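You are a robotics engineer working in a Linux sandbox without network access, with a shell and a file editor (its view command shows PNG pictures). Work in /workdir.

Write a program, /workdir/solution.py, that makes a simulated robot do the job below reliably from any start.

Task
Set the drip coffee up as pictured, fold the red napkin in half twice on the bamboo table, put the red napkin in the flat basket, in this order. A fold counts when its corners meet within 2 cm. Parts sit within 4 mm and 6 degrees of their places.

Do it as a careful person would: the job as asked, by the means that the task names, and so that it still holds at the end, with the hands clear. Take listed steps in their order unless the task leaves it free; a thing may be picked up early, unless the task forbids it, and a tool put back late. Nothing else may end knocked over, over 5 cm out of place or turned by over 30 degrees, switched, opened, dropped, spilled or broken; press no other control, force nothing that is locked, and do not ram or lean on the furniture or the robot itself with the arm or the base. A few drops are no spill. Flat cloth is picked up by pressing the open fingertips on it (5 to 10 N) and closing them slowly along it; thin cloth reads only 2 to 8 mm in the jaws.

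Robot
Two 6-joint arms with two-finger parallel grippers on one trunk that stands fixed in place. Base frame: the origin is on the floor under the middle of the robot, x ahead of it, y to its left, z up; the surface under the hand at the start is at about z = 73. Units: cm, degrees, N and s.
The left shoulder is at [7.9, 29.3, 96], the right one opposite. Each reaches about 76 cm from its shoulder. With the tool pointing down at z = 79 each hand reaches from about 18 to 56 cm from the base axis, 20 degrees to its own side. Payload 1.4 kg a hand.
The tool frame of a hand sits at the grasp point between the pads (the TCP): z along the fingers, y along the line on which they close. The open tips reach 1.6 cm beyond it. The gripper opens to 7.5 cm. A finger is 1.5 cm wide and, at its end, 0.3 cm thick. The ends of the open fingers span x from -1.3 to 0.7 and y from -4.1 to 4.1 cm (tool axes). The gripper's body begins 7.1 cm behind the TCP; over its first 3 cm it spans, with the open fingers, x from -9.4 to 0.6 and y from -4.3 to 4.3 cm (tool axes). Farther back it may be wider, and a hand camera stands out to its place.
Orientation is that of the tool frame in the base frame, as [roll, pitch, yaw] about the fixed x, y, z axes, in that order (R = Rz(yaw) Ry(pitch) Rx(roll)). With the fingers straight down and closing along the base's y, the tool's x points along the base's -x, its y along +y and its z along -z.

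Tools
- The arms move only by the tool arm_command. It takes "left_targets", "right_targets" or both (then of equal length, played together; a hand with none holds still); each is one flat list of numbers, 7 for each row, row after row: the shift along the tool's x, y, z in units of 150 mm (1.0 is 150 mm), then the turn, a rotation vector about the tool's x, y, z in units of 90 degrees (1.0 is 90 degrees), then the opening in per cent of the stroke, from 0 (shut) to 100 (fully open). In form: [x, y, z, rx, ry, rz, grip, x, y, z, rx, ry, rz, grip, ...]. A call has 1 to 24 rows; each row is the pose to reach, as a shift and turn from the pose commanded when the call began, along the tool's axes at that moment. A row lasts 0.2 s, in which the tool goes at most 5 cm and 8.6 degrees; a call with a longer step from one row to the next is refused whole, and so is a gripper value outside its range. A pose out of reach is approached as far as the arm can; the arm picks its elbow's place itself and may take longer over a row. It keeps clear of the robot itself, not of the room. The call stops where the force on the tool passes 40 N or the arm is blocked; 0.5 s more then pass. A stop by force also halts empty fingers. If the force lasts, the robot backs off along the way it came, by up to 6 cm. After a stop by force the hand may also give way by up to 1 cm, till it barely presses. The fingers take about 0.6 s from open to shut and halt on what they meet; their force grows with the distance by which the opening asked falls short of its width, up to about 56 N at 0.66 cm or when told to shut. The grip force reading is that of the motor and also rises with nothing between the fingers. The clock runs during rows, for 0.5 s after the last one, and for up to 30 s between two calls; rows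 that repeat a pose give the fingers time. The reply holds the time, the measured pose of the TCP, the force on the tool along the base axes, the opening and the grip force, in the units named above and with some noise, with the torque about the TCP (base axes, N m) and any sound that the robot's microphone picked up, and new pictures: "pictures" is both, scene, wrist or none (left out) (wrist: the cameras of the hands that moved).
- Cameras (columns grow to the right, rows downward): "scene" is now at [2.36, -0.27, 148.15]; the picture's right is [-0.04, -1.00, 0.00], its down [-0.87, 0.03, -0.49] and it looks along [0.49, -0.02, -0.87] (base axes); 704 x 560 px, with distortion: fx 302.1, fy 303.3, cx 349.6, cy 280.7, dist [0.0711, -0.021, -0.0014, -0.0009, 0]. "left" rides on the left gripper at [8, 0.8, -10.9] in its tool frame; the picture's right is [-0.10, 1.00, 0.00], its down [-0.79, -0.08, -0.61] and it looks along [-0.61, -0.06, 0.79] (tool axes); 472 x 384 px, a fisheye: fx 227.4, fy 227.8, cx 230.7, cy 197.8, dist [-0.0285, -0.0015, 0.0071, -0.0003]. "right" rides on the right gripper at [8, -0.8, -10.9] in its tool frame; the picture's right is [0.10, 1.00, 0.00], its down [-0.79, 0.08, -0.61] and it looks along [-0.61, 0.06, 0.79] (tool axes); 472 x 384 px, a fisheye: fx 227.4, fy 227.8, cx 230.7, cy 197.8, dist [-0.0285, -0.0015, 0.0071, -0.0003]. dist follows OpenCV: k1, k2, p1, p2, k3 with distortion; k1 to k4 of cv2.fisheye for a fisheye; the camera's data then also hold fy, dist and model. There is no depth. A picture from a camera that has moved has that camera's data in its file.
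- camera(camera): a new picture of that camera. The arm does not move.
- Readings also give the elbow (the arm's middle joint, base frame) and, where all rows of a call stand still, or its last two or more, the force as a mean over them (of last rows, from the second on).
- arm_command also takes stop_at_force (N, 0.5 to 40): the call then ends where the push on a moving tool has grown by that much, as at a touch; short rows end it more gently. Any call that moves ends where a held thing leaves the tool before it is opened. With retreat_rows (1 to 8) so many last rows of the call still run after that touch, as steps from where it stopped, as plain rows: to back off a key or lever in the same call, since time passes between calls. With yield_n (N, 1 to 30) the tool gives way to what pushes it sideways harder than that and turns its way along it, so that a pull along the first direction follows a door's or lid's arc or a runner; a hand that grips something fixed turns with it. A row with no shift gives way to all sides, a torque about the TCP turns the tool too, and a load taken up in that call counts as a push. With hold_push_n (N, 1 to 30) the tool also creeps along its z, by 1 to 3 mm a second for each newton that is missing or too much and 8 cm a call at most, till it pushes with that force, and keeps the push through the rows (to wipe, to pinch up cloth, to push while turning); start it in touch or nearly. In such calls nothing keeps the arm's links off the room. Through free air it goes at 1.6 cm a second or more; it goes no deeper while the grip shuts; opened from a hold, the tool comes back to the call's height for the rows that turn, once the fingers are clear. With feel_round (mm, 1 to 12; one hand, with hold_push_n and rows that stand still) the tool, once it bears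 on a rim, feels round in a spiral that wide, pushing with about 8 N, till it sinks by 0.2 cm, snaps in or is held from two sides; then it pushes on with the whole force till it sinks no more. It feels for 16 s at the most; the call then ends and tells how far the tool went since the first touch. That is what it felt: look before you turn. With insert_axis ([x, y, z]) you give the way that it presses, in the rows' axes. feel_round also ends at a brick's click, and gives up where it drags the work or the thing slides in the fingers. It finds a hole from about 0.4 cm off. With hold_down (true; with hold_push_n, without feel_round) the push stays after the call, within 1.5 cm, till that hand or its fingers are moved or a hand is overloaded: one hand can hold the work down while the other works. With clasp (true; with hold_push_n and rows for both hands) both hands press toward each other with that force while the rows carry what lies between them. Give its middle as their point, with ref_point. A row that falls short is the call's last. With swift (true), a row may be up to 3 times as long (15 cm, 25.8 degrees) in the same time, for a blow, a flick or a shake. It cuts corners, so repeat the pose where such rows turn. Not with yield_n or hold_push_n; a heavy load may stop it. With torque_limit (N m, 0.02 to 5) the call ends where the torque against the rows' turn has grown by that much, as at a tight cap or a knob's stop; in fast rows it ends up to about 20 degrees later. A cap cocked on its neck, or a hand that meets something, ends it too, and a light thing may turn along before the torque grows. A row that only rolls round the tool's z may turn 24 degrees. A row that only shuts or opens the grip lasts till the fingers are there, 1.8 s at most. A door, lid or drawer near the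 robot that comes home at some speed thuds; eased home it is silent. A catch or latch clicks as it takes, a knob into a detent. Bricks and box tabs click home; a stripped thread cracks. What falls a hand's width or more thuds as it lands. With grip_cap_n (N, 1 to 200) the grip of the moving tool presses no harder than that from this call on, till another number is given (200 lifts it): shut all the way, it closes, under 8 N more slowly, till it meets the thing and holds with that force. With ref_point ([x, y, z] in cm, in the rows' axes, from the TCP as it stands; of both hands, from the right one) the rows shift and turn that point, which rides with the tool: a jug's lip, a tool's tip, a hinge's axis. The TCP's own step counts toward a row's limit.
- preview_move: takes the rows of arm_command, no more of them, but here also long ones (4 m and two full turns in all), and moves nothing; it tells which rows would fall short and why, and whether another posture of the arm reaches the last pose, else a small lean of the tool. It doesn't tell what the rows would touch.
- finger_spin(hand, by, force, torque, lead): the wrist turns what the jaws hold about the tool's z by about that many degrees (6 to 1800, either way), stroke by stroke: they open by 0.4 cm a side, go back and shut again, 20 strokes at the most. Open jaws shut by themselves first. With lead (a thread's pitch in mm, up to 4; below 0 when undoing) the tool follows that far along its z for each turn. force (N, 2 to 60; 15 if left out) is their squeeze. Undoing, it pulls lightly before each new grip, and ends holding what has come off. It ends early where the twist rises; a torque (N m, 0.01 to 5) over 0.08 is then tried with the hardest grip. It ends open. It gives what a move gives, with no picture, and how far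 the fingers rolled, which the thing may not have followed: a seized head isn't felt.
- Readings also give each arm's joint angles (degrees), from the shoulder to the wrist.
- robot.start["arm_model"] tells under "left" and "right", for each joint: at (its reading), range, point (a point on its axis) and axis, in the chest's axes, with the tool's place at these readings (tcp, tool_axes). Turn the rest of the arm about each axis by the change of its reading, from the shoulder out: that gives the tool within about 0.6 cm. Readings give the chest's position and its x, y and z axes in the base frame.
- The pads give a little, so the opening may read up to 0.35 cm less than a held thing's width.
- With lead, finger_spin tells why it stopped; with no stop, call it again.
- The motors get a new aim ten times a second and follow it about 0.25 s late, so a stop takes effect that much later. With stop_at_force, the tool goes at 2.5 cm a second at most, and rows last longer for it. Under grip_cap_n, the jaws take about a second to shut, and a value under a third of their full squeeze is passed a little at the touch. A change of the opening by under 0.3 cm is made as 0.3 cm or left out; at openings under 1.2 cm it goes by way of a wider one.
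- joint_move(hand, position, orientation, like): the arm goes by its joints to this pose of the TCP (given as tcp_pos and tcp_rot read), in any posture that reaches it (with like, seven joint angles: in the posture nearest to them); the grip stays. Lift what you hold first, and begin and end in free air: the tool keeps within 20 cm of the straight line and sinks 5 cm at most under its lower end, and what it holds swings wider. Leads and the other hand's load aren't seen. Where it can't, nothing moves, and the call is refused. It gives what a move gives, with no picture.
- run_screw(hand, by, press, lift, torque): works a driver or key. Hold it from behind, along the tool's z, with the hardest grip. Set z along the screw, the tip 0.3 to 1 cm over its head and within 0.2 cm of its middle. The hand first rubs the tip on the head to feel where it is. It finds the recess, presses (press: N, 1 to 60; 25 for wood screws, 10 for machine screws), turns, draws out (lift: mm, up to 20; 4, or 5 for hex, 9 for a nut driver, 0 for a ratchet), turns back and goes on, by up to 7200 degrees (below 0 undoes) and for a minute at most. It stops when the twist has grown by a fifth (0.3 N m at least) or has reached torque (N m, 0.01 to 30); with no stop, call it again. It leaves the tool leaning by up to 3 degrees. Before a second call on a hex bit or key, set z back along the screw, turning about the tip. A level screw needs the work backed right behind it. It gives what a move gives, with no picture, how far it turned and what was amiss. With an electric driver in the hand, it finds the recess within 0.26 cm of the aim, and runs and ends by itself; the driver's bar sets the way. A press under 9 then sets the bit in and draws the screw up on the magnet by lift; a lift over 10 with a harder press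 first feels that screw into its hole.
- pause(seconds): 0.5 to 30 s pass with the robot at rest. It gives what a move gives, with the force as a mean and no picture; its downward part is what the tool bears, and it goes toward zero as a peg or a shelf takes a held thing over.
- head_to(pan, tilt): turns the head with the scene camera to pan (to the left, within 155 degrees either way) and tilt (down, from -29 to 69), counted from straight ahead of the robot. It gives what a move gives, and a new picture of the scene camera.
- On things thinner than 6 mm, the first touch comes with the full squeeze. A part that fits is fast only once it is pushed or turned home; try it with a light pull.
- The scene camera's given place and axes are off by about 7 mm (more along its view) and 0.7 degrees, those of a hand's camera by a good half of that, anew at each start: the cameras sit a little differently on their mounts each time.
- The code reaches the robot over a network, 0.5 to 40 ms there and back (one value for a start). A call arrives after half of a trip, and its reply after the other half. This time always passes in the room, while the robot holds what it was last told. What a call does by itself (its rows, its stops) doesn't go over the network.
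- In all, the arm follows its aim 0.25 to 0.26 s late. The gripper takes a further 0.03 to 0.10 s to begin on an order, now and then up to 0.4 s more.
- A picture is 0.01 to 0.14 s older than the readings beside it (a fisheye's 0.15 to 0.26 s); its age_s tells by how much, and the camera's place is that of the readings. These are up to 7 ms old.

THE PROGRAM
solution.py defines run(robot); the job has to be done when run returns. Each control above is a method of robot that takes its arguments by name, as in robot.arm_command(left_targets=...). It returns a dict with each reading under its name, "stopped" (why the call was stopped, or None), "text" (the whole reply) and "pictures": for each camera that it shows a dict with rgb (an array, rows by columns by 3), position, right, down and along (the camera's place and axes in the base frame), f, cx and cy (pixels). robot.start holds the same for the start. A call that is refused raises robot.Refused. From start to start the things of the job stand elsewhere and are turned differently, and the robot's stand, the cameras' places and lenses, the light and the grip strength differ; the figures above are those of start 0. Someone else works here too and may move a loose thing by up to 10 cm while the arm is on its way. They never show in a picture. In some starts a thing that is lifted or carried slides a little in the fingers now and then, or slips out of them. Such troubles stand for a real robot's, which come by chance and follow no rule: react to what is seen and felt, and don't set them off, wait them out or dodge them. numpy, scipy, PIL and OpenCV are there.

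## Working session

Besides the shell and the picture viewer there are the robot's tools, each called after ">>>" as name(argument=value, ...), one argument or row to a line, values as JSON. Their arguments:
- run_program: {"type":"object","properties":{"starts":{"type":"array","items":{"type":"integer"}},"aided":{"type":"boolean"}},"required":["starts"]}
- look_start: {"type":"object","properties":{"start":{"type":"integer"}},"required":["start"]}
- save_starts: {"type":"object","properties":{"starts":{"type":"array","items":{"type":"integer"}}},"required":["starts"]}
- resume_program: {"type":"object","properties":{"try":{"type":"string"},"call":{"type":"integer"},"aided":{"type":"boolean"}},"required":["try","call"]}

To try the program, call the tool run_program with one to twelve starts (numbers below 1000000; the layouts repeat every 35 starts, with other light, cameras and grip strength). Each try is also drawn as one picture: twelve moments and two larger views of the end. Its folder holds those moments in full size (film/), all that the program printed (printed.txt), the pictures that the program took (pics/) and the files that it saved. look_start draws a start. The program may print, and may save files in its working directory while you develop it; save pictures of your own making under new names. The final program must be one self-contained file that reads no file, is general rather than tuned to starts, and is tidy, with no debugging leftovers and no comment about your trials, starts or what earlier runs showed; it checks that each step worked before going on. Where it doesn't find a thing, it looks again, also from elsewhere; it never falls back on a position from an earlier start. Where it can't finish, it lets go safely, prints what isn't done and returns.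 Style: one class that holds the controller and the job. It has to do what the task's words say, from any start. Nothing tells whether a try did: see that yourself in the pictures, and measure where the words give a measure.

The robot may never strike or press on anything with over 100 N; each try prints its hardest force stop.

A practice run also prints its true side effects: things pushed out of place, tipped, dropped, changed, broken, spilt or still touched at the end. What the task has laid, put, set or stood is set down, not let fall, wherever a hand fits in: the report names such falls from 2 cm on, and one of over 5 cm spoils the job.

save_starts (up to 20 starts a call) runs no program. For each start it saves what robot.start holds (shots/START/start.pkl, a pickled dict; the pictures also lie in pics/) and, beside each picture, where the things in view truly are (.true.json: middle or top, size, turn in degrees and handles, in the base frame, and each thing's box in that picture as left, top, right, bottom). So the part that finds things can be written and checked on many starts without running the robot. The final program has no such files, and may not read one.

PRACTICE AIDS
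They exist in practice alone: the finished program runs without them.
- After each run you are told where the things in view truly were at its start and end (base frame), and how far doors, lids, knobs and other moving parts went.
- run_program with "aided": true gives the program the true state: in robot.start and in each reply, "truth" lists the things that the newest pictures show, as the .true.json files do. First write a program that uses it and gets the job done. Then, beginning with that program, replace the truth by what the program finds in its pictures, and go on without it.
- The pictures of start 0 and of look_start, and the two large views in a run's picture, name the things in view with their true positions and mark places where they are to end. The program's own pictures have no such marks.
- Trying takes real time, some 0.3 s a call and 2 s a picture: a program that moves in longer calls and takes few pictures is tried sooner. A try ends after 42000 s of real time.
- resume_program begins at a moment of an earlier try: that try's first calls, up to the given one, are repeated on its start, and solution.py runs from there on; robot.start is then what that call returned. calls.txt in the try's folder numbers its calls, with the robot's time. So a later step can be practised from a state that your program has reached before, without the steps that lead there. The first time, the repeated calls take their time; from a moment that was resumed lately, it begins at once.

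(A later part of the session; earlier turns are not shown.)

```bash
cd /workdir/tmp; cat f26.py | head -30; for r in 046_start985 047_start1016 047_start1038; do grep -n -B3 "second_fold.*pinch>rise l" ../runs/$r/out.txt | grep "obs\|NAP\|rise" | cut -c1-150; done
```

```text
# f26.py run_start idx...: pictures
from seq import *
ims=[]
for k in sys.argv[1:]:
    r,ii=k.split(':');L=load(r.replace('_','_start'))
    for i in ii.split(','):
        e=[e for e in L if e['i']==int(i)][0];im=pic(e)['rgb'][...,::-1].copy();im=cv2.resize(im,(472,384));cv2.putText(im,'%s:%d %s'%(r[4:],e['i'],e['where'][-14:]),(3,14),0,.5,(0,255,255),2);ims.append(im)
cv2.imwrite('a.png',mont(ims,3))
185-  obs46 l  
186-    NAP 46 l [65.1 17.6  0.1] [40.9 10.7  3.3] [41.7 10.5  2.4] [65.5 16.8  0.1] 0.49
187:#61 t150 w1025 second_fold>pinch>rise l 6 [41.66  9.58 76.26] lag [ 1.54  0.16 -1.46] F [1.2, -0.1, -0.2] gap 0.84 49.7 
183-  obs42 l  
184-    NAP 42 l [62.1 17.9  0.3] [36.2 13.2  2.1] [34.9 14.2  0.9] [62.7 17.5  0.1] 0.51
185:#59 t140 w918 second_fold>take_open_corner>pinch>rise l 7 [37.42 12.81 76.06] lag [-0.18  0.41 -1.53] F [-0.8, 0.8, 0.4] gap 0.76 46.3 
244-  obs57 l  
245-    NAP 57 l [61.2 18.5  0.1] [35.7 13.3  3.1] [35.6 14.6  2.7] [61.8 17.8  0.1] 0.49
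246:#84 t192 w1213 second_fold>take_open_corner>pinch>rise l 7 [36.71 12.95 76.17] lag [-0.27  0.46 -1.43] F [1.2, 0.7, 0.5] gap 0.23 57.4 
194-  obs45 l  
195-    NAP 45 l [60.7 16.4  0.3] [34.8 10.7  2.2] [35.2 11.3  2.3] [61.6 15.8  0.1] 0.5
196:#65 t153 w1002 second_fold>take_open_corner>pinch>rise l 6 [35.51 10.68 75.98] lag [-0.02  0.45 -1.67] F [0.2, 0.7, -1.7] gap 0.7 40.0 
265-  obs63 l  
266-    NAP 63 l [60.  17.9  0.1] [35.  11.3  1.9] [35.  11.7  2.6] [61.3 15.8  0.1] 0.49
267:#96 t216 w1324 second_fold>take_open_corner>pinch>rise l 6 [35.46 10.77 76.04] lag [-0.4  0.7 -1.7] F [0.0, 0.7, 0.3] gap 0.29 17.5 
```

```bash
cd /workdir && ls && wc -l src/*.py && cat src/70_napkin.py
```

```text
build.sh
pics
runs
shots
solution.py
src
start0
tmp
   159 src/10_geom.py
    80 src/20_shapes.py
   233 src/30_vision.py
   109 src/35_search.py
   215 src/40_plan.py
    88 src/45_cloth.py
   356 src/50_class.py
   172 src/60_coffee.py
   461 src/70_napkin.py
    60 src/80_run.py
  1933 total

    # ------------------------------------------------------------ the napkin

    def find_napkin(self):
        """Looks the table over and finds the napkin; returns its length along its yaw and its width."""
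        self.survey()
        picture, eye = self.pictures['scene'], self.eye('scene')
        spots = cloth_spots(picture, eye)
        if len(spots) * PITCH ** 2 < 100:
            raise RuntimeError('not found: napkin')
        self.corners, frame = cloth_corners(spots, self.yaw)
        self.cloth, self.yaw = spots[::7], heading(frame[:2, 0])
        self.edge = self.edge or table_edge(picture, eye, frame[1, 3])
        return np.ptp(carry(invert(frame), spots)[:, :2], axis=0)

    def fit_open_napkin(self):
        for quarter in range(4):
            yaw = heading(self.corners[2:].sum(0) - self.corners[:2].sum(0)) + 90 * quarter
            self.put('napkin', flat_frame(self.cloth.mean(0), yaw), [0.5, 0.5, 0.02, 0.1, 0.1, 2])
            if self.see('scene', 'napkin'):
                self.corners = np.roll(carry(self.pose('napkin'), CORNERS), quarter, 0)
                return
        del self.anchor['napkin']

    def spot_corner(self, hand, frame, side, within):
        """The shift that puts a frame on a corner in a hand's last picture, or None; cloth lies toward x and side."""
        picture, eye = self.pictures[hand], self.eye(hand)
        spots = carry(invert(frame), cloth_spots(picture, eye))[:, :2] * [1, side]
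        spots = spots[(abs(spots - 1.5) < within + 2).all(1)]
        if len(spots) < 40:
            return None
        corner = spots[np.argmin(spots.sum(1))]
        for axis in (0, 1):
            along = spots[abs(spots[:, 1 - axis] - corner[1 - axis] - 1.3) < 0.7]
            corner[axis] = np.quantile(along[:, axis], 0.02) if len(along) else corner[axis]
        found = frame @ shift(corner[0], side * corner[1])
        around = carry(invert(eye) @ found, [[x, side * y, 0] for x, y in itertools.product((-0.9, 0, 1), repeat=2)])
        if abs(corner).max() < within and sample(picture['clear'], project(picture, around)).min() > 0.9:
            return (found - frame)[:3, 3]
        return None

    def spot_side(self, hand, frame, _, within):
        """Does the same for the middle of a side of the folded napkin."""
        x, y, _ = carry(invert(frame), cloth_spots(self.pictures[hand], self.eye(hand))).T
        if np.sum((x < 8) & (abs(y) < 2.5)) * PITCH ** 2 < 10:
            return None
        middle = np.array([np.quantile(x[abs(y) < 2.5], 0.01), np.quantile(y[x < 8], [0.01, 0.99]).mean()])
        return frame[:3, :2] @ middle if abs(middle).max() < within else None

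    def gauge(self, hand, frame, within):
        """Learns a hand's height from how large the check looks beside a corner; tells whether it lies flat there."""
        def miss(x):
            eye = self.eye(hand, x)
            ways = rays @ eye[:3, :3].T
            spots = eye[:3, 3] + ways * (patch[2, 3] - eye[2, 3]) / ways[:, 2:]
            return (norm(spots[:2] - spots[2:], axis=1) / 2 - CHECK) / 0.04

        step = self.spot_corner(hand, frame, SIDE[hand], within)
        if step is None:
            return False
        patch = shift(*step) @ frame @ shift(2.7, 3.7 * SIDE[hand], 0.15)
        steps = check_steps(self.pictures[hand], self.eye(hand), patch)
        if steps is not None:
            rays = carry(invert(self.eye(hand)) @ patch, np.column_stack([[*steps, *-steps], np.zeros(4)]))
            self.learn(miss, hand)
        return steps is not None

    def track(self, frames, doubts, side, hem=True):
        """Corrects the hands' frames on their corners; a corner not yet seen moves with the other."""
        spot = self.spot_corner if hem else self.spot_side
        steps = {hand: spot(hand, frames[hand], side * SIDE[hand], doubt) for hand, doubt in doubts.items()}
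        for (hand, step), other in zip(steps.items(), reversed(steps.values())):
            if step is not None:
                frames[hand], doubts[hand] = shift(*step) @ frames[hand], max(doubts[hand] / 2, 1.5)
            elif other is not None and doubts[hand] > 3:
                frames[hand] = shift(*other) @ frames[hand]
            else:
                doubts[hand] = min(1.5 * doubts[hand], 6)

    def lead(self, *aims, level=(), upright=10, onward=(0, 0, 0), **options):
        """Moves the hands' fingertips through spots, each hand tilted so that it has room there and a step onward."""
        ways = {hand: [] for hand in aims[0]}
        for aim in aims:
            tools, tilts = ease(aim, self.poses(), self.tilts, level, self.tools(), 0, upright, onward)
            self.tilts.update(tilts)
            for hand, way in ways.items():
                way.append(self.reading_for(hand, tools[hand]))
        if not self.glide(ways, **options):
            for hand in ways:
                self.settle(hand)
            self.glide({hand: way[-1:] for hand, way in ways.items()}, **options)
            if self.reading['stopped'] or max(norm((tools[hand] - self.tool(hand))[:3, 3]) for hand in ways) > 3:
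                raise RuntimeError('the arms did not get to where they were sent')
        return tools

    def press(self, ways, share, force):
        """Presses open fingers down and rolls each hand until both bear, the one toward its way the more by a share."""
        rolls, steps = dict.fromkeys(ways, 0.0), dict.fromkeys(ways, 1.2)
        for tries in range(8):
            rows = {}
            for hand, roll in rolls.items():
                tips = shift(*carry(self.aim[hand], TIPS)) @ turn(2, heading(ways[hand]))
                rolled = tips @ turn(1, roll) @ invert(tips) @ self.aim[hand]
                rows[hand] = [(rolled, self.gap[hand])] * (5 if tries else 10)
            self.play(rows, hold_push_n=force)
            for hand, before in rolls.items():
                miss = share - self.lever(hand, ways[hand]) / (self.gap[hand] / 2)
                steps[hand] = max(steps[hand] * (0.6 if miss * before < 0 else 1), 0.3)
                rolls[hand] = np.sign(miss) * steps[hand] * (miss < -0.5 or miss > 0.5 and steps[hand] > 0.3)
            if not any(rolls.values()):
                break
        for hand in (hand for hand, roll in rolls.items() if share and not roll):
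            self.learn(lambda x: self.on_table(hand, ways[hand], x), hand)

    def on_table(self, hand, way, x):
        """The misfit of a pressed hand whose finger toward way stands on the cloth, and the other on the table."""
        tool = self.tool(hand, x)
        roll = np.degrees(tool[2, 1]) * np.sign(tool[:3, 1] @ way)
        return np.array([(carry(tool, TIPS)[2] - TABLE - 0.05) / 0.25, (roll - 1.3) / 1.0])

    def lever(self, hand, way):
        """How far toward way from the middle of the fingertips the table bears on them."""
        push = np.array(self.reading[hand + '_force'])
        moment = 100 * np.array(self.reading[hand + '_moment']) - np.cross(self.tool(hand)[:3, :3] @ TIPS, push)
        return moment @ np.cross(way, [0, 0, 1]) / max(push[2], 3)

    def holds_cloth(self, hand):
        return self.gap[hand] == 0 and 0.07 < self.reading[hand + '_finger_gap'] < 2.0 and not self.load(hand)

    def pinch(self, frames, facings, insets, layers, upright=10, retries=2):
        """Gathers cloth between the fingers and lifts it a little. Returns how far along y the hands hold it.

        Each hand has a frame on a hem, with x into the cloth, and pinches at an inset along its y. The inner finger
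        stands on the cloth while the outer one sweeps up the hem from the table.
        """
        def aim(hand):
            return carry(frames[hand], [deep - wide / 2, insets[hand], 0]), heading(ways[hand]) + 90 * facings[hand]

        def over(hand, z):
            (spot, yaw), (swing, lean, _) = aim(hand), self.tilts[hand]
            spot = spot + carry(turn(2, yaw + swing), [-z * np.tan(np.radians(lean)) - 0.012 * lean, 0, z])
            return tips_pose(spot, yaw + swing, lean, -(1 + 0.8 * layers) * facings[hand])

        def tilt(guesses):
            aims = {hand: aim(hand) for hand in frames}
            self.tilts.update(ease(aims, self.poses(), guesses, frames, self.tools(), wide, upright)[1])

        def closing(hand, start, gap):
            pose, gap = gathering(self.aim[hand], ways[hand], start, gap, lower, 0.45)
            creep = (layers == 2) * (0.42 + 1.68 * np.tan(np.radians(self.tilts[hand][1]))) * (start - gap) / wide
            return shift(*carry(turn(2, aim(hand)[1]), [-creep, 0, 0])) @ pose, gap

        (deep, wide, share, lower), height = PINCHES[layers], 0.5 * layers - 0.3
        ways, doubts = {hand: frame[:3, 0] for hand, frame in frames.items()}, dict.fromkeys(frames, min(3 + layers, 5))
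        tilt(None)
        for hand in frames:
            self.travel(hand, over(hand, 9), gap=wide, look=True)
        for z in (height + 4, height + 1):
            self.track(frames, doubts, 1, layers < 4)
            tilt(self.tilts)
            self.glide({hand: [self.reading_for(hand, over(hand, z))] for hand in frames}, speed=2.0, look=True)
        self.anchor.pop('napkin', None)
        self.track(frames, doubts, 1, layers < 4)
        if max(doubts.values()) >= 6:
            raise RuntimeError("the napkin's hem is not where it was")
        for hand, _ in itertools.product(frames, range(2)):
            if norm((over(hand, height + 0.7) - self.tool(hand))[:2, 3]) > 0.2:
                self.nudge(hand, over(hand, height + 0.7))
        held = {hand: insets[hand] + carry(self.tool(hand) - over(hand, height + 0.7), TIPS) @ frame[:3, 1]
                for hand, frame in frames.items()}
        self.press(ways, share, PINCH_FORCE)
        for _ in range(4):
            starts = {hand: self.reading[hand + '_finger_gap'] for hand in frames}
            steps = [*np.linspace(1, 0, int(max(starts.values()) / 0.35) + 2)[1:], 0, 0]
            rows = {hand: [closing(hand, start, start * step) for step in steps] for hand, start in starts.items()}
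            if self.play(rows, look=True, hold_push_n=PINCH_FORCE):
                break
        self.rise(frames, 3, 0)
        empty = {hand: frame for hand, frame in frames.items() if not self.holds_cloth(hand)}
        if empty and not retries:
            raise RuntimeError('the fingers did not catch the napkin')
        return held | self.pinch(empty, facings, insets, layers, upright, retries - 1) if empty else held

    def near_corners(self):
        """A frame in the middle of the near side with x along the napkin, and like frames on that side's ends."""
        yaw = heading(self.corners[2:].sum(0) - self.corners[:2].sum(0))
        ends = {hand: flat_frame(corner, yaw) for hand, corner in zip(SIDE, self.corners)}
        return flat_frame(self.corners[:2].mean(0), yaw), ends

    def align(self, tools):
        for (hand, goal), _ in itertools.product(tools.items(), range(2)):
            if abs(goal - self.tool(hand))[:3, 3].max() > 0.25:
                self.nudge(hand, goal)

    def strain(self):
        """How much closer the hands should be: more than the taut hem between them holds them back."""
        way = turn(2, heading(carry(self.tool('left') - self.tool('right'), TIPS)))[:3, 0]
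        pull = sum(side * way @ (self.read(hand) - self.aim[hand])[:3, 3] for hand, side in SIDE.items())
        return pull + 0.5 if pull > 0.35 else 0

    def open_toward(self, moves, gap):
        """Opens the fingers while each hand makes a small move."""
        shares = [*np.linspace(0, 1, int(5 + max(map(norm, moves.values()))))[1:], 1]
        rows = {hand: [(shift(*move * share) @ self.aim[hand], gap * share) for share in shares]
                for hand, move in moves.items()}
        if not self.play(rows, look=True):
            self.play({hand: [(self.aim[hand], gap)] * 3 for hand in moves}, look=True)

    def rise(self, hands, height, gap=None, back=0.0):
        """Lifts hands, and draws them back along their lean by a share of the height."""
        ways = {hand: [shift(*self.aim[hand][:2, 2] * -back * height, height) @ self.aim[hand]] for hand in hands}
        self.glide(ways, gap=gap, speed=1.5, look=True)
        for hand in hands:
            self.settle(hand)

    def retire(self, hands, height, leaving=None):
        """Takes hands up off the cloth, and then those that are leaving toward their own sides."""
        self.rise(hands, height, back=0.5)
        aims = {}
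        for hand in leaving or hands:
            spot, yaw = carry(self.tool(hand), TIPS), heading(-self.tool(hand)[:2, 0])
            aims[hand] = np.array([0.55 * spot[0] + 16, spot[1] - 17 * SIDE[hand], TABLE + 17]), 0.6 * yaw
        self.lead(aims)

    def touch(self, aims, onward, gap=0.0, roll=0.0):
        """Presses fingertips on the cloth at spots, the hands leaning as little as lets them move onward."""
        ends = {hand: (spot + onward, yaw) for hand, (spot, yaw) in aims.items()}
        self.tilts.update(ease(ends, self.poses(), None, aims, self.tools(), 3, 4)[1])
        for z in (6, 2.2):
            poses = {}
            for hand, (spot, yaw) in aims.items():
                swing, lean, _ = self.tilts[hand]
                above = spot + carry(turn(2, yaw + swing), [-z * np.tan(np.radians(lean)), 0, z])
                poses[hand] = tips_pose(above, yaw + swing, lean, roll)
            self.glide({hand: [self.reading_for(hand, poses[hand])] for hand in aims}, gap=gap, speed=2.0, look=z < 3)
        self.align(poses)
        self.play({hand: [(self.aim[hand], gap)] * 10 for hand in aims}, look=True, hold_push_n=SLIDE_FORCE)

    def smooth(self, corner, facing):
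        """Strokes a creased hem flat toward a corner, a frame with x into the cloth.

        One finger of the left hand holds the cloth down while the other, a little higher, opens over the hem.
        """
        way, start, end, lift = corner[:3, 0], 1.3, 7.4, 0.2
        aim = carry(corner, [end - 0.5 - start / 2, 1.6 * facing, 0]), heading(way) + 90 * facing
        self.touch({'left': aim}, -3 * way, start, facing * np.degrees(lift / (start + 0.3)))
        gaps = np.minimum(np.arange(start + 0.4, end + 0.8, 0.4), end)
        rows = [gathering(self.aim['left'], way, start, gap, -lift, 0.55) for gap in gaps]
        self.play({'left': rows}, look=True, hold_push_n=SLIDE_FORCE)

    def draw_back(self, facings, width, room):
        """Slides the napkin under shut fingers from the table's edge and the trunk, until its near hem has room."""
        start = self.near_corners()[0]
        way = start[:3, 0] * (max(self.edge + room, 27) - self.corners[:2, 0].min())
        if way[0] > 1.5:
            self.anchor.pop('napkin', None)
            for hand, pose in ease(line_aims(start, 11, 12, width + 4, facings), self.poses())[0].items():
                self.travel(hand, pose, gap=0)
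            self.touch(line_aims(start, 13, 0, width, facings), way)
            self.glide({hand: [shift(*way) @ self.aim[hand]] for hand in facings}, speed=0.8, hold_push_n=SLIDE_FORCE)
            self.rise(facings, 8)
            self.corners += way

    def first_fold(self):
        """Lifts the napkin by its near corners, lays its lower half down and the upper half back on it."""
        def aims(frame, x, z):
            return line_aims(frame, x, z, width, facings)

        def over(x, z):
            """The hands over the lower corners, short of them by the cloth that their fingers have gathered."""
            short = {'left': (3.7 + 0.07 * max(self.tilts['left'][1] - 29, 0), -0.25), 'right': (2.5, 0.85)}
            return {hand: (carry(ends[hand], [x + along, held[hand] + aside, z]), heading(site[:2, 0]) + 90)
                    for hand, (along, aside) in short.items()}

        self.fit_open_napkin()
        self.draw_back({'left': -0.5, 'right': 0.5}, 22, 3.5)
        facings, site = {'left': 1, 'right': 1}, strip_site(self.poses(), self.edge, self.corners[:, 1].max())
        start, frames = self.near_corners()
        lean = ease(line_aims(site, 4, 3, 27.5, facings), self.poses(), None, SIDE)[1]['left'][1]
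        held = self.pinch(frames, facings, {'left': -1.4, 'right': 1.2}, 1, np.clip(lean - 5, 10, 24))
        width, hang = norm(self.corners[0] - self.corners[1]) + held['left'] - held['right'], SQUARE - 2.6
        self.lead(aims(start, 4, 6), aims(start, 7, 17), aims(start, 9, hang + 2), speed=2.0, look=True)
        swing = (blend(start @ shift(9), site @ shift(-2), share) for share in (0.25, 0.5, 0.75, 1))
        self.lead(*(aims(frame, 0, hang + 2) for frame in swing), speed=2.0, look=True)
        for tries in range(3):
            if tries:
                self.lead(aims(site, 10, hang - 10), aims(site, -2, hang + 2), speed=2.0)
            self.lead(*(aims(site, x, hang - down) for x, down in ((3.5, 3), (10, 10), (17, 17))), speed=1.5, look=True)
            ends = {hand: site @ shift(y=-SIDE[hand] * SQUARE / 2) for hand in SIDE}
            doubts, flat = dict.fromkeys(SIDE, 6), False
            for x, z in ((8, 6.5), (3, 3.2)):
                self.track(ends, doubts, 1)
                self.lead(over(x, z), level=SIDE if z < 5 else (), speed=1.5, look=True)
                doubts['left'] = max(doubts['left'], 4)
                flat |= self.gauge('left', ends['left'], doubts['left'])
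            if flat:
                break
        self.track(ends, doubts, 1)
        self.lead(over(0, 2), level=SIDE, speed=1.5, look=True)
        self.track(ends, doubts, 1)
        ends = {hand: end @ shift(y=SIDE[hand] * self.strain() / 2) for hand, end in ends.items()}
        self.align(self.lead(over(0, 2), level=SIDE, speed=1.0))
        self.open_toward(dict.fromkeys(SIDE, -0.9 * site[:3, 0]), 3)
        self.retire(SIDE, 6, ['right'])
        self.park('right')
        self.yaw = heading(site[:2, 1])
        self.flatten({'left': ends['right'] @ turn(2, 90)})

    def flatten(self, frames):
        """Strokes along the crease that a pinch has left at the strip's near open corner."""
        doubts = {'left': 4}
        for z in (9, 5):
            aims = {'left': (carry(frames['left'], [3, -1.5, z]), heading(frames['left'][:2, 0]) - 90)}
            self.travel('left', ease(aims, self.poses(), None, SIDE, self.tools())[0]['left'], gap=5, look=True)
            self.track(frames, doubts, 1)
        self.smooth(frames['left'], -1)
        self.rise(['left'], 7)

    def take_open_corner(self, frame):
        """Pinches the strip's two loose layers. Where the jaws feel too much or too little, it lays them flat again."""
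        frames = {'left': frame}
        for spare in reversed(range(5)):
            held = self.pinch(frames, {'left': -1}, {'left': -1.0}, 2, 8)
            gap, force = self.reading['left_finger_gap'], self.reading['left_finger_force']
            if gap < 0.5 and (gap + 0.002 * force > 0.26 or not spare):
                return held
            self.open_toward({'left': -0.9 * frame[:3, 0]}, 3)
            self.rise(['left'], 6)
            self.flatten(frames)
        raise RuntimeError("the fingers did not catch both of the napkin's layers")

    def shortfall(self, corner, length):
        """How much nearer than length the fold lies to a corner in the left hand's last picture."""
        x, y, _ = carry(invert(corner), cloth_spots(self.pictures['left'], self.eye('left'))).T
        beside = x[(y > 1.5) & (y < 4)]
        return length - np.quantile(beside, 0.996) if len(beside) > 300 else 0

    def second_fold(self):
        """Lifts the strip's near end over to its far end, and lays it again where the fold is not in the middle."""
        def over(x, z, hands=SIDE):
            return {hand: (carry(ends[hand], [short - x, wide * (hand == 'right') - held[hand] + 0.5, z]),
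                           heading(way) + 90 * facings[hand]) for hand in hands}

        def follow():
            """Keeps track of the far corner, which the upper half may drag along; tells how far it has gone ahead."""
            before, doubts['left'] = ends['left'], max(doubts['left'], 2.5)
            self.track(ends, doubts, -1)
            ends['right'] = ends['left']
            return way @ (ends['left'] - before)[:3, 3]

        facings = {'left': -1, 'right': 1}
        self.draw_back({'left': -0.5}, 0, 4.4)
        start, frames = self.near_corners()
        way, held = start[:3, 0], self.take_open_corner(frames['left'])
        self.go('left', tips_pose([*carry(self.tool('left'), TIPS)[:2], TABLE + 1.3], heading(way) - 90, 44), speed=2.0)
        held |= self.pinch({'right': frames['right']}, facings, {'right': 1.2}, 2, 20)
        back = max(self.corners[2:, 0].mean() - max(47, self.edge + 18), 0)
        ends, doubts = dict.fromkeys(SIDE, flat_frame(self.corners[3] - back * way, heading(way) + 180)), {'left': 7}
        short, wide, style = 3.5, 13.5, dict(level=['left'], upright=4, onward=1.5 * way, speed=1.5, look=True)
        self.lead(over(short - 24.8, 6), speed=1.5, look=True)
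        wide -= self.strain()
        self.lead(over(short - 20.8, 10), over(short - 14.3, 11), **style)
        follow()
        descent = LANDING
        for spare in reversed(range(3)):
            beyond = 0
            for x, z, length, weight in descent:
                wide -= self.strain()
                self.lead(over(x, z), **style)
                dragged = follow() > 0.7
                beyond += weight and weight * self.shortfall(ends['left'], length)
            if not spare or not dragged and abs(beyond) < 0.5:
                break
            short = np.clip(short + np.clip(1.3 * beyond, -1.5, 1.8), 2.0, 5.6)
            descent = LANDING[1 if dragged or beyond > 0 else 2:]
        wide -= self.strain()
        self.align(self.lead(over(0, 1.6, ['right']), **style))
        self.open_toward({'right': 1.5 * way}, 3)
        self.retire(['right'], 7)
        self.align(self.lead(over(0, 1.1, ['left']), **{**style, 'upright': 6}))
        self.open_toward({'left': 1.2 * way + [0, 0, 0.3]}, 3.5)
        self.rise(['left'], 6)
        self.smooth(ends['left'], 1)
        self.retire(['left'], 7)

    def fold(self):
        """Folds the napkin until its outline is that of four layers."""
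        for _ in range(3):
            length, width = self.find_napkin()
            if max(length, width) < 21:
                return
            if length < 26 or 21 < width < 26:
                break
            (self.first_fold if width > 21 else self.second_fold)()
        raise RuntimeError('the napkin does not lie fit for folding')

    def swivel(self, start, end):
        """Slides and turns the folded napkin from one frame to another under the left hand's open fingertips."""
        def way(yaw, z=0.0):
            return [tips_pose(carry(frame, [0, 0, z]), heading(frame[:2, 0]) + yaw, 3) for frame in frames]

        def effort(yaw):
            return sum(norm(strains('left', pose, 7, poses)) + abs(joints('left', pose)[5]) / 100 for pose in way(yaw))

        poses, frames = self.poses(), [blend(start, end, share) for share in np.linspace(0, 1, 5)]
        yaw = min(range(-180, 180, 10), key=effort)
        self.travel('left', way(yaw, 7)[0], gap=7, look=True)
        self.go('left', way(yaw, 2.5)[0], speed=2.0)
        for before, *steps in (frames[:3], frames[2:]):
            self.press({'left': self.tool('left')[:3, 1] * [1, 1, 0]}, 0, SLIDE_FORCE)
            tools = (step @ invert(before) @ self.tool('left') for step in steps)
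            self.go('left', *tools, speed=1.3, look=True, hold_push_n=SLIDE_FORCE)
        self.retire(['left'], 7)
        self.yaw += 0.8 * untwist(invert(start) @ end)[5]

    def lane(self):
        """How far ahead the folded napkin passes between the table's edge and the server."""
        nearest = carry(self.pose('server'), [[x, y, 0] for x in (-6.4, 6.4) for y in (-4.7, 4.7)])[:, 0].min()
        return max(min(self.pose('basket')[0, 3], nearest - 12.5, 45), self.edge + 10)

    def line_up(self):
        """Brings the folded napkin into its lane, within the right hand's reach and with its last fold ahead."""
        x = self.lane()
        end = flat_frame([x, max(30 - np.sqrt(49 ** 2 - (x - 6) ** 2), -5)], 95)
        for _ in range(3):
            start = flat_frame(self.cloth.mean(0), self.yaw)
            if norm((end - start)[:3, 3]) < 5 and abs(untwist(invert(start) @ end)[5]) < 25:
                return
            self.swivel(start, end)
            self.find_napkin()

    def draw_into_basket(self):
        """Draws the folded napkin by the middle of its last fold over the table and the basket's rim."""
        def trail(frame, x, z):
            return {'right': (carry(frame, [x, 0, z]), heading(frame[:2, 0]) + 90)}

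        spine = self.near_corners()[0]
        self.pinch({'right': spine}, {'right': -1}, {'right': 0.5}, 4)
        start, basket = flat_frame(carry(self.tool('right'), TIPS), heading(spine[:2, 0]) + 180), self.pose('basket')
        end = flat_frame(basket[:3, 3], (heading(basket[:2, 0]) + 45) % 90 - 135)
        gate = flat_frame([self.lane(), min(end[1, 3] + 19, start[1, 3] - 3)], -90)
        across = carry(invert(end), gate[:3, 3])[1]
        rim = flat_frame(carry(end, [-10, 0.3 * across, 0]), heading(end[:2, 0]) - 1.5 * across)
        end = end @ shift(y=-0.1 * across)
        self.lead(trail(start, 2, 3.5), trail(gate, 0, 3.5), trail(rim, 0, 6), speed=1.2, look=True)
        self.lead(trail(end, -2, 6), trail(end, 6.3, 3.5), speed=1.2, look=True)
        self.align(self.lead(trail(end, 6.2, 2), level=['right'], speed=1.0, look=True))
        self.open_toward({'right': 0.6 * end[:3, 0]}, 3.2)
        self.rise(['right'], 8)
        self.yaw = heading(end[:2, 0]) + 180

    def share_in_basket(self):
        self.find_napkin()
        return np.mean(abs(carry(invert(self.pose('basket')), self.cloth)[:, :2]).max(1) < 11)

    def stow(self):
        if self.share_in_basket() < 0.1:
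            self.line_up()
            self.draw_into_basket()
        if self.share_in_basket() < 0.9:
            raise RuntimeError('the napkin does not lie in the basket')
```

```bash
cd /workdir && cat src/45_cloth.py && cat src/80_run.py && cat tmp/dbg.py && cat tmp/x2.py && cat tmp/vars.py && cat build.sh
```

```text
# ---------------------------------------------------------------- how the hands hold cloth

SQUARE = 30.3
CHECK = 1.94  # the period of the napkin's pattern
PINCH_FORCE, SLIDE_FORCE = 8, 6
# A pinch of so many layers: how far in from the hem the inner finger stands, the opening, the extra share
# of the push that this finger bears, and how much lower the outer one sweeps.
PINCHES = {1: (3.5, 5.0, 0.2, 0.0), 2: (3.5, 5.0, 0.0, 0.2), 4: (2.0, 4.0, 0.1, 0.45)}
# The second fold's way down: how far the hands are along and up, how long the lower half then is if the corners
# are going to meet, and by how much they overshoot for each centimetre that it is shorter.
LANDING = [(-7, 7, 0, 0), (-2.8, 6, 0, 0), (-1.3, 3.4, 15.45, 0.7), (0, 1.6, 15.75, 0.5)]


def strains(hand, pose, gap, poses):
    """What speaks against a pose: joint limits, reach and nearby things."""
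    farther = shift(*2.5 * outward(hand, pose[:3, 3])) @ pose
    short = norm((links(hand, joints(hand, farther))[-1] - farther)[:3, 3])
    rising, parts = [shift(z=z) @ pose for z in (0, 2, 4, 6)], {name: poses[name] for name in STACKING}
    room = min(clearance([pose], gap, poses, ('table', 'basket')), clearance(rising, gap, parts) - 0.5)
    return np.array([max(6 - leeway(hand, pose), 0) / 2.2 + 2 * short, 1.7 * max(1.5 - room, 0)])


def ease(aims, poses, guesses=None, level=(), fixed=None, gap=0.0, upright=10, onward=(0, 0, 0)):
    """For each hand's spot and yaw, the tool's pose with the least swing, lean and roll that reach it with ease.

    Also returns these tilts. The hands in level keep both fingertips equally high, and fixed holds the pose
    of a hand that stays where it is.
    """
    def unpack(values):
        tilts = {hand: tilt * [1, 1, hand not in level] for hand, tilt in zip(aims, values.reshape(-1, 3))}
        tools = {hand: tips_pose(spot, yaw + tilts[hand][0], *tilts[hand][1:]) for hand, (spot, yaw) in aims.items()}
        return tools, tilts

    def faults(values):
        tools, tilts = unpack(values)
        both = {**(fixed or {}), **tools}
        parts = [[1.7 * max(margin - room_between(both), 0) if len(both) > 1 else 0]]
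        for hand, tilt in tilts.items():
            parts += [(tilt - [0, upright, 0]) / ([15, 10, 1] if hand in level else [30, 40, 30]),
                      strains(hand, shift(*onward) @ tools[hand], gap, poses)]
        return np.concatenate(parts)

    margin = 1.8 + 0.15 * max(np.ptp([spot for spot, _ in aims.values()], axis=0).max() - 14, 0)
    starts = [np.ravel([(guesses or {}).get(hand, (0, upright, 0)) for hand in aims]), np.tile([0, 30, 0], len(aims))]
    fits = [least_squares(faults, start + 0.1, x_scale=10, ftol=0.01, max_nfev=15) for start in starts]
    return unpack(min(fits, key=lambda fit: fit.cost).x)


def gathering(pose, way, start, gap, step, follow):
    """The pose and gap of a hand that has gone from one gap to another on cloth that lies toward way.

    It follows by a share of the change, so that the inner finger stays, and rolls to keep the outer one a step lower.
    """
    pivot = shift(*carry(pose, TIPS) + way * gap / 2) @ turn(2, heading(way))
    roll = np.degrees(step / max(start + 0.3, 1.5) - step / max(gap + 0.3, 1.5))
    return shift(*way * (start - gap) * follow) @ pivot @ turn(1, roll) @ invert(pivot) @ pose, gap


def flat_frame(point, yaw):
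    return shift(*point[:2], TABLE) @ turn(2, yaw)


def line_aims(frame, x, z, width, facings):
    """Each hand's spot and yaw for holding the ends of a line, x ahead of its frame and z over it."""
    return {hand: (carry(frame, [x, -SIDE[hand] * width / 2, z]), heading(frame[:2, 0]) + 90 * facing)
            for hand, facing in facings.items()}


def strip_site(poses, edge, limit):
    """Where the first fold's open side is laid, no farther left than limit: a frame with x toward the fold.

    The strip points at the robot, keeps off the other things, and lets the hands finish both folds within easy reach.
    """
    area = np.array([[x, y, 0, 2.5] for x in np.linspace(0, 19, 5) for y in np.linspace(-15, 15, 7)])
    sites = []
    for slant, y in itertools.product(range(10, 31, 4), range(-10, 36)):
        site = flat_frame([0, y], slant - 90)
        site = shift(max(np.clip(36, edge + 4.2, edge + 5.5), 27.5) - carry(site, area[:, :3])[:, 0].min()) @ site
        balls = np.column_stack([carry(site, area[:, :3]), area[:, 3]])
        room = min(distance(balls, name, pose) for name, pose in poses.items() if name in RINGS)
        reaches = [norm(carry(site, spot)[:2] - [6, -30 * SIDE[hand]])
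                   for hand, spot in (('left', [4.5, 14, 0]), ('right', [28, 0, 0]), ('right', [3.5, -14, 0]))]
        stretch = np.sum(np.maximum(np.subtract(reaches, [56, 48, 50]), 0) ** 2)
        crowding = 10 * max(-room, 0) + 5 * max(balls[:, 1].max() - limit, 0)
        sites.append((crowding + (stretch + slant) / 10 + abs(y - 10) / 50, len(sites), site))
    return min(sites)[2]

    # ------------------------------------------------------------ the whole job

    def release(self):
        """Sets down what the hands hold, and lets go."""
        pinching = [hand for hand in SIDE if self.holds_cloth(hand)]
        if pinching:
            for hand in pinching:
                self.settle(hand)
            drop = min(clearance([self.tool(hand)], 0, self.poses()) for hand in pinching) - 2
            self.glide({hand: [shift(z=-max(drop, 0)) @ self.aim[hand]] for hand in pinching}, speed=1.5)
        for hand in SIDE:
            if self.load(hand):
                name = self.load(hand)[0]
                self.go(hand, shift(z=STACKING[name][2] + 1.5) @ self.tool(hand), speed=1.0)
                self.stand(name, hand, *self.origin)
            elif self.gap[hand] == 0:
                self.fingers(hand, min(self.reading[hand + '_finger_gap'] + 2, STROKE))
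                self.withdraw(hand, 3)

    def attempt(self, step, *arguments):
        """Does a step of the job; after a trouble it lets go, looks and tries again. Tells whether it is done."""
        for tries in range(4):
            try:
                if tries:
                    self.release()
                    for hand in SIDE:
                        self.forget((hand, 'offset'), 1, np.full(6, 0.5))
                    self.survey()
                step(*arguments)
                return True
            except (RuntimeError, self.robot.Refused) as trouble:
                print(trouble)
        return False

    def begin(self):
        self.find_napkin()
        self.fixtures['card'] = shift(*self.pose('server')[:3, 3]) @ CARD

    def finish(self):
        self.release()
        for hand in sorted(SIDE, key=lambda hand: self.read(hand)[0, 3]):
            self.park(hand)

    def run(self):
        for hand in SIDE:
            self.see_fingers(hand, self.robot.start['pictures'][hand])
        steps = [('finding the things', self.begin), ('making room', self.make_room),
                 *((f'setting up the {name}', self.place, name) for name in STACKING),
                 ('folding the napkin', self.fold), ('putting the napkin in the basket', self.stow)]
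        while steps and self.attempt(*steps[0][1:]):
            del steps[0]
        for _ in range(2):
            with contextlib.suppress(RuntimeError, self.robot.Refused):
                self.finish()
        print('Not done: ' + ', '.join(words for words, *_ in steps) if steps else 'Done.')


def run(robot):
    Job(robot).run()


# ======== DEBUG WRAPPER (development only)
import pickle, time, sys, traceback, copy
np.set_printoptions(precision=2, suppress=True, linewidth=220)
NM = {'server': 'coffee server', 'basket': 'flat basket', 'phin': 'phin cup', 'tea': 'small tea cup', 'pot': 'milk pot', 'lid': 'phin lid', 'press': 'phin press', 'tumbler': 'small tumbler'}
_fit = fit_edges
SHARES = []
def fit_edges(*a):
    r = _fit(*a); SHARES.append(r[1]); return r
class Dbg(Job):
    def __init__(s, robot):
        s.f = open('out.txt', 'w'); s.pk = open('log.pkl', 'wb'); s.truth = {}; s.n = 0; s.nobs = 0; s.t0 = time.time()
        Job.__init__(s, robot); s.take_truth(robot.start)
    def P(s, *a): print(*a, file=s.f, flush=True)
    def take_truth(s, r):
        for t in r.get('truth') or []: s.truth[t['name']] = t
    def where(s): return '>'.join(f.name for f in traceback.extract_stack() if f.name in Job.__dict__ and f.name not in ('run', 'note', 'play', 'glide', 'attempt', 'place', 'step', 'observe', 'go', 'fold', 'stow', 'glance'))[-60:]
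    def state(s): return copy.deepcopy({k: v for k, v in s.__dict__.items() if k not in ('robot', 'f', 'pk', 'pictures', 'reading')} | {'reading': {k: v for k, v in s.reading.items() if k not in ('pictures', 'text')}})
    def note(s, r):
        s.n += 1; s.take_truth(r); Job.note(s, r)
    def play(s, rows, look=False, **o):
        try: return Job.play(s, rows, look, **o)
        finally: s.report(rows)
    def report(s, rows):
        r = s.reading
        for h in rows:
            s.P('#%d t%.0f w%.0f' % (s.n, r['clock'], time.time() - s.t0), s.where(), h[0], len(rows[h]), s.tool(h)[:3, 3], 'lag', (s.read(h) - s.aim[h])[:3, 3], 'F', r[h + '_force'], 'gap', r[h + '_finger_gap'], r[h + '_finger_force'], (r['stopped'] or ''.join(str(v) for k, v in r.items() if 'out of reach' in k))[:90])
    def see(s, c, name):
        k = len(SHARES); r = Job.see(s, c, name)
        if SHARES[k:]: s.line += ' %s%s%s' % (name[:3], {True: ':', False: '!', None: '?'}[r], '/'.join('%d' % (100 * v) for v in SHARES[k:]))
        return r
    def observe(s, c, p):
        pickle.dump(dict(i=s.nobs, n=s.n, where=s.where(), cam=c, pic={k: v for k, v in p.items() if k != 'rgb'}, png=cv2.imencode('.png', p['rgb'])[1], state=s.state()), s.pk); s.pk.flush()
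        s.line = ''; r = Job.observe(s, c, p); extra = ''
        for name in STACKING:
            if name in s.anchor and name not in s.placed and all(n in s.anchor for n in supports(name)):
                d = s.pose(name)[:3, 3] - seat(name, s.poses())[:3, 3]; extra = ' | %s off %s tilt %.1f' % (name, d, s.off_seat(name)[2])
                sup = STACKING[name][0]
                if NM[name] in s.truth and NM[sup] in s.truth:
                    def mid(n): return carry(s.pose(n), [0, 0, {'server': .95}.get(n) or max(b[2] for b in BODIES[n]) / 2])
                    extra += ' ERR %s ttilt %s' % (mid(name) - mid(sup) - np.subtract(s.truth[NM[name]]['centre'], s.truth[NM[sup]]['centre']), s.truth[NM[name]].get('tilt'))
                break
        s.P('  obs%d' % s.nobs, c[0], s.line, extra); s.nobs += 1
        return r
def run(robot):
    j = Dbg(robot); import builtins
    def pr(*a, **k):
        if 'file' not in k: j.P('>>', *a)
        else: builtins.print(*a, **k)
    globals()['print'] = pr
    try: j.run()
    except (Exception, KeyboardInterrupt):
        j.P(traceback.format_exc()); print(traceback.format_exc()[-100:])
    j.P('END', j.n, time.process_time())

import os
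K=os.getcwd().split('start')[-1]
V=dict(coffee=1,cap=800,stow=1)
V.update(VARS.get(int(K.split('_')[0]),{}))
def tc(s): return np.array(s.truth['red napkin']['own_corners'])
_obs=Dbg.observe
def obs(s,c,p):
    r=_obs(s,c,p)
    if 'red napkin' in s.truth and 'tea' in s.placed:
        C=tc(s);s.P('    NAP',s.nobs-1,c[0],*(C-[0,0,73]),s.truth['red napkin'].get('lies_open'))
    return r
Dbg.observe=obs
def spot(s,hand,frame,side,within):
    f=Job.spot_corner(s,hand,frame,side,within);s.P('    hem',hand[0],within,'from',frame[:2,3],'by',f);return f
Dbg.spot_corner=spot
def press(s,ways,share,force):
    Job.press(s,ways,share,force)
    for h in ways: s.P('@ pressed',h[0],'obs',s.nobs-1,'miss [0 0] z %.2f'%carry(s.tool(h),TIPS)[2],'roll %.1f'%(s.lever(h,ways[h])/s.gap[h]*2),s.tilts.get(h))
Dbg.press=press
_att=Job.attempt
def att(s,step,*a):
    if step.__name__=='begin': s.P(VARS.get(int(K.split('_')[0])))
    if not V['coffee'] and step.__name__ in('place','make_room'):
        if a: s.placed.append(a[0]);s.put(a[0],seat(a[0],s.poses()),[0]*6)
        return True
    if step.__name__=='stow' and not V['stow']: raise KeyboardInterrupt('end')
    if step.__name__=='fold' and not V['coffee']:
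        for k in range(3):
            try: step();return True
            except RuntimeError as e:
                s.P('>>',e)
                if 'layers' not in str(e): break
        raise KeyboardInterrupt('end')
    if step.__name__=='place' and getattr(s,'skip',0):
        s.placed.append(a[0]);s.missed.discard(a[0]);return True
    r=_att(s,step,*a)
    if not r: s.skip=1
    if not r: s.P('FAILED',step.__name__,*a)
    if a==('tea',): s.P('COFFEE DONE at call',s.n);pickle.dump(s.state(),open('coffee.pkl','wb'))
    if not r and step.__name__ in('place','make_room'):
        with contextlib.suppress(RuntimeError): s.release()
        if a: s.placed.append(a[0]);s.missed.discard(a[0])
        return True
    return r
Dbg.attempt=att
_note=Dbg.note
def note(s,r):
    _note(s,r)
    if r['clock']>(V['cap'] if V['coffee'] else 430): raise KeyboardInterrupt('cap')
Dbg.note=note
if not V['coffee']:
    def see(s,c,name): return None if name in s.placed else _see(s,c,name)
    _see=Dbg.see;Dbg.see=see
def _wrap(n):
    def f(s,*a):
        t=carry(s.tool('left'),TIPS);r=getattr(Job,n)(s,*a);s.P('@',n,'%.2f'%float(r),'obs',s.nobs-1,carry(s.tool('left'),TIPS)-t if n=='gauge' else '');return r
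    setattr(Dbg,n,f)
for n in('gauge','shortfall','strain'): _wrap(n)

VARS={}
#!/bin/bash
cd /workdir; cat src/[0-9]*.py > tmp/core.py
cp tmp/core.py solution.py; for f in "$@"; do cat tmp/$f.py >> solution.py; done
python3 -c "import ast;ast.parse(open('/workdir/solution.py').read())"
```

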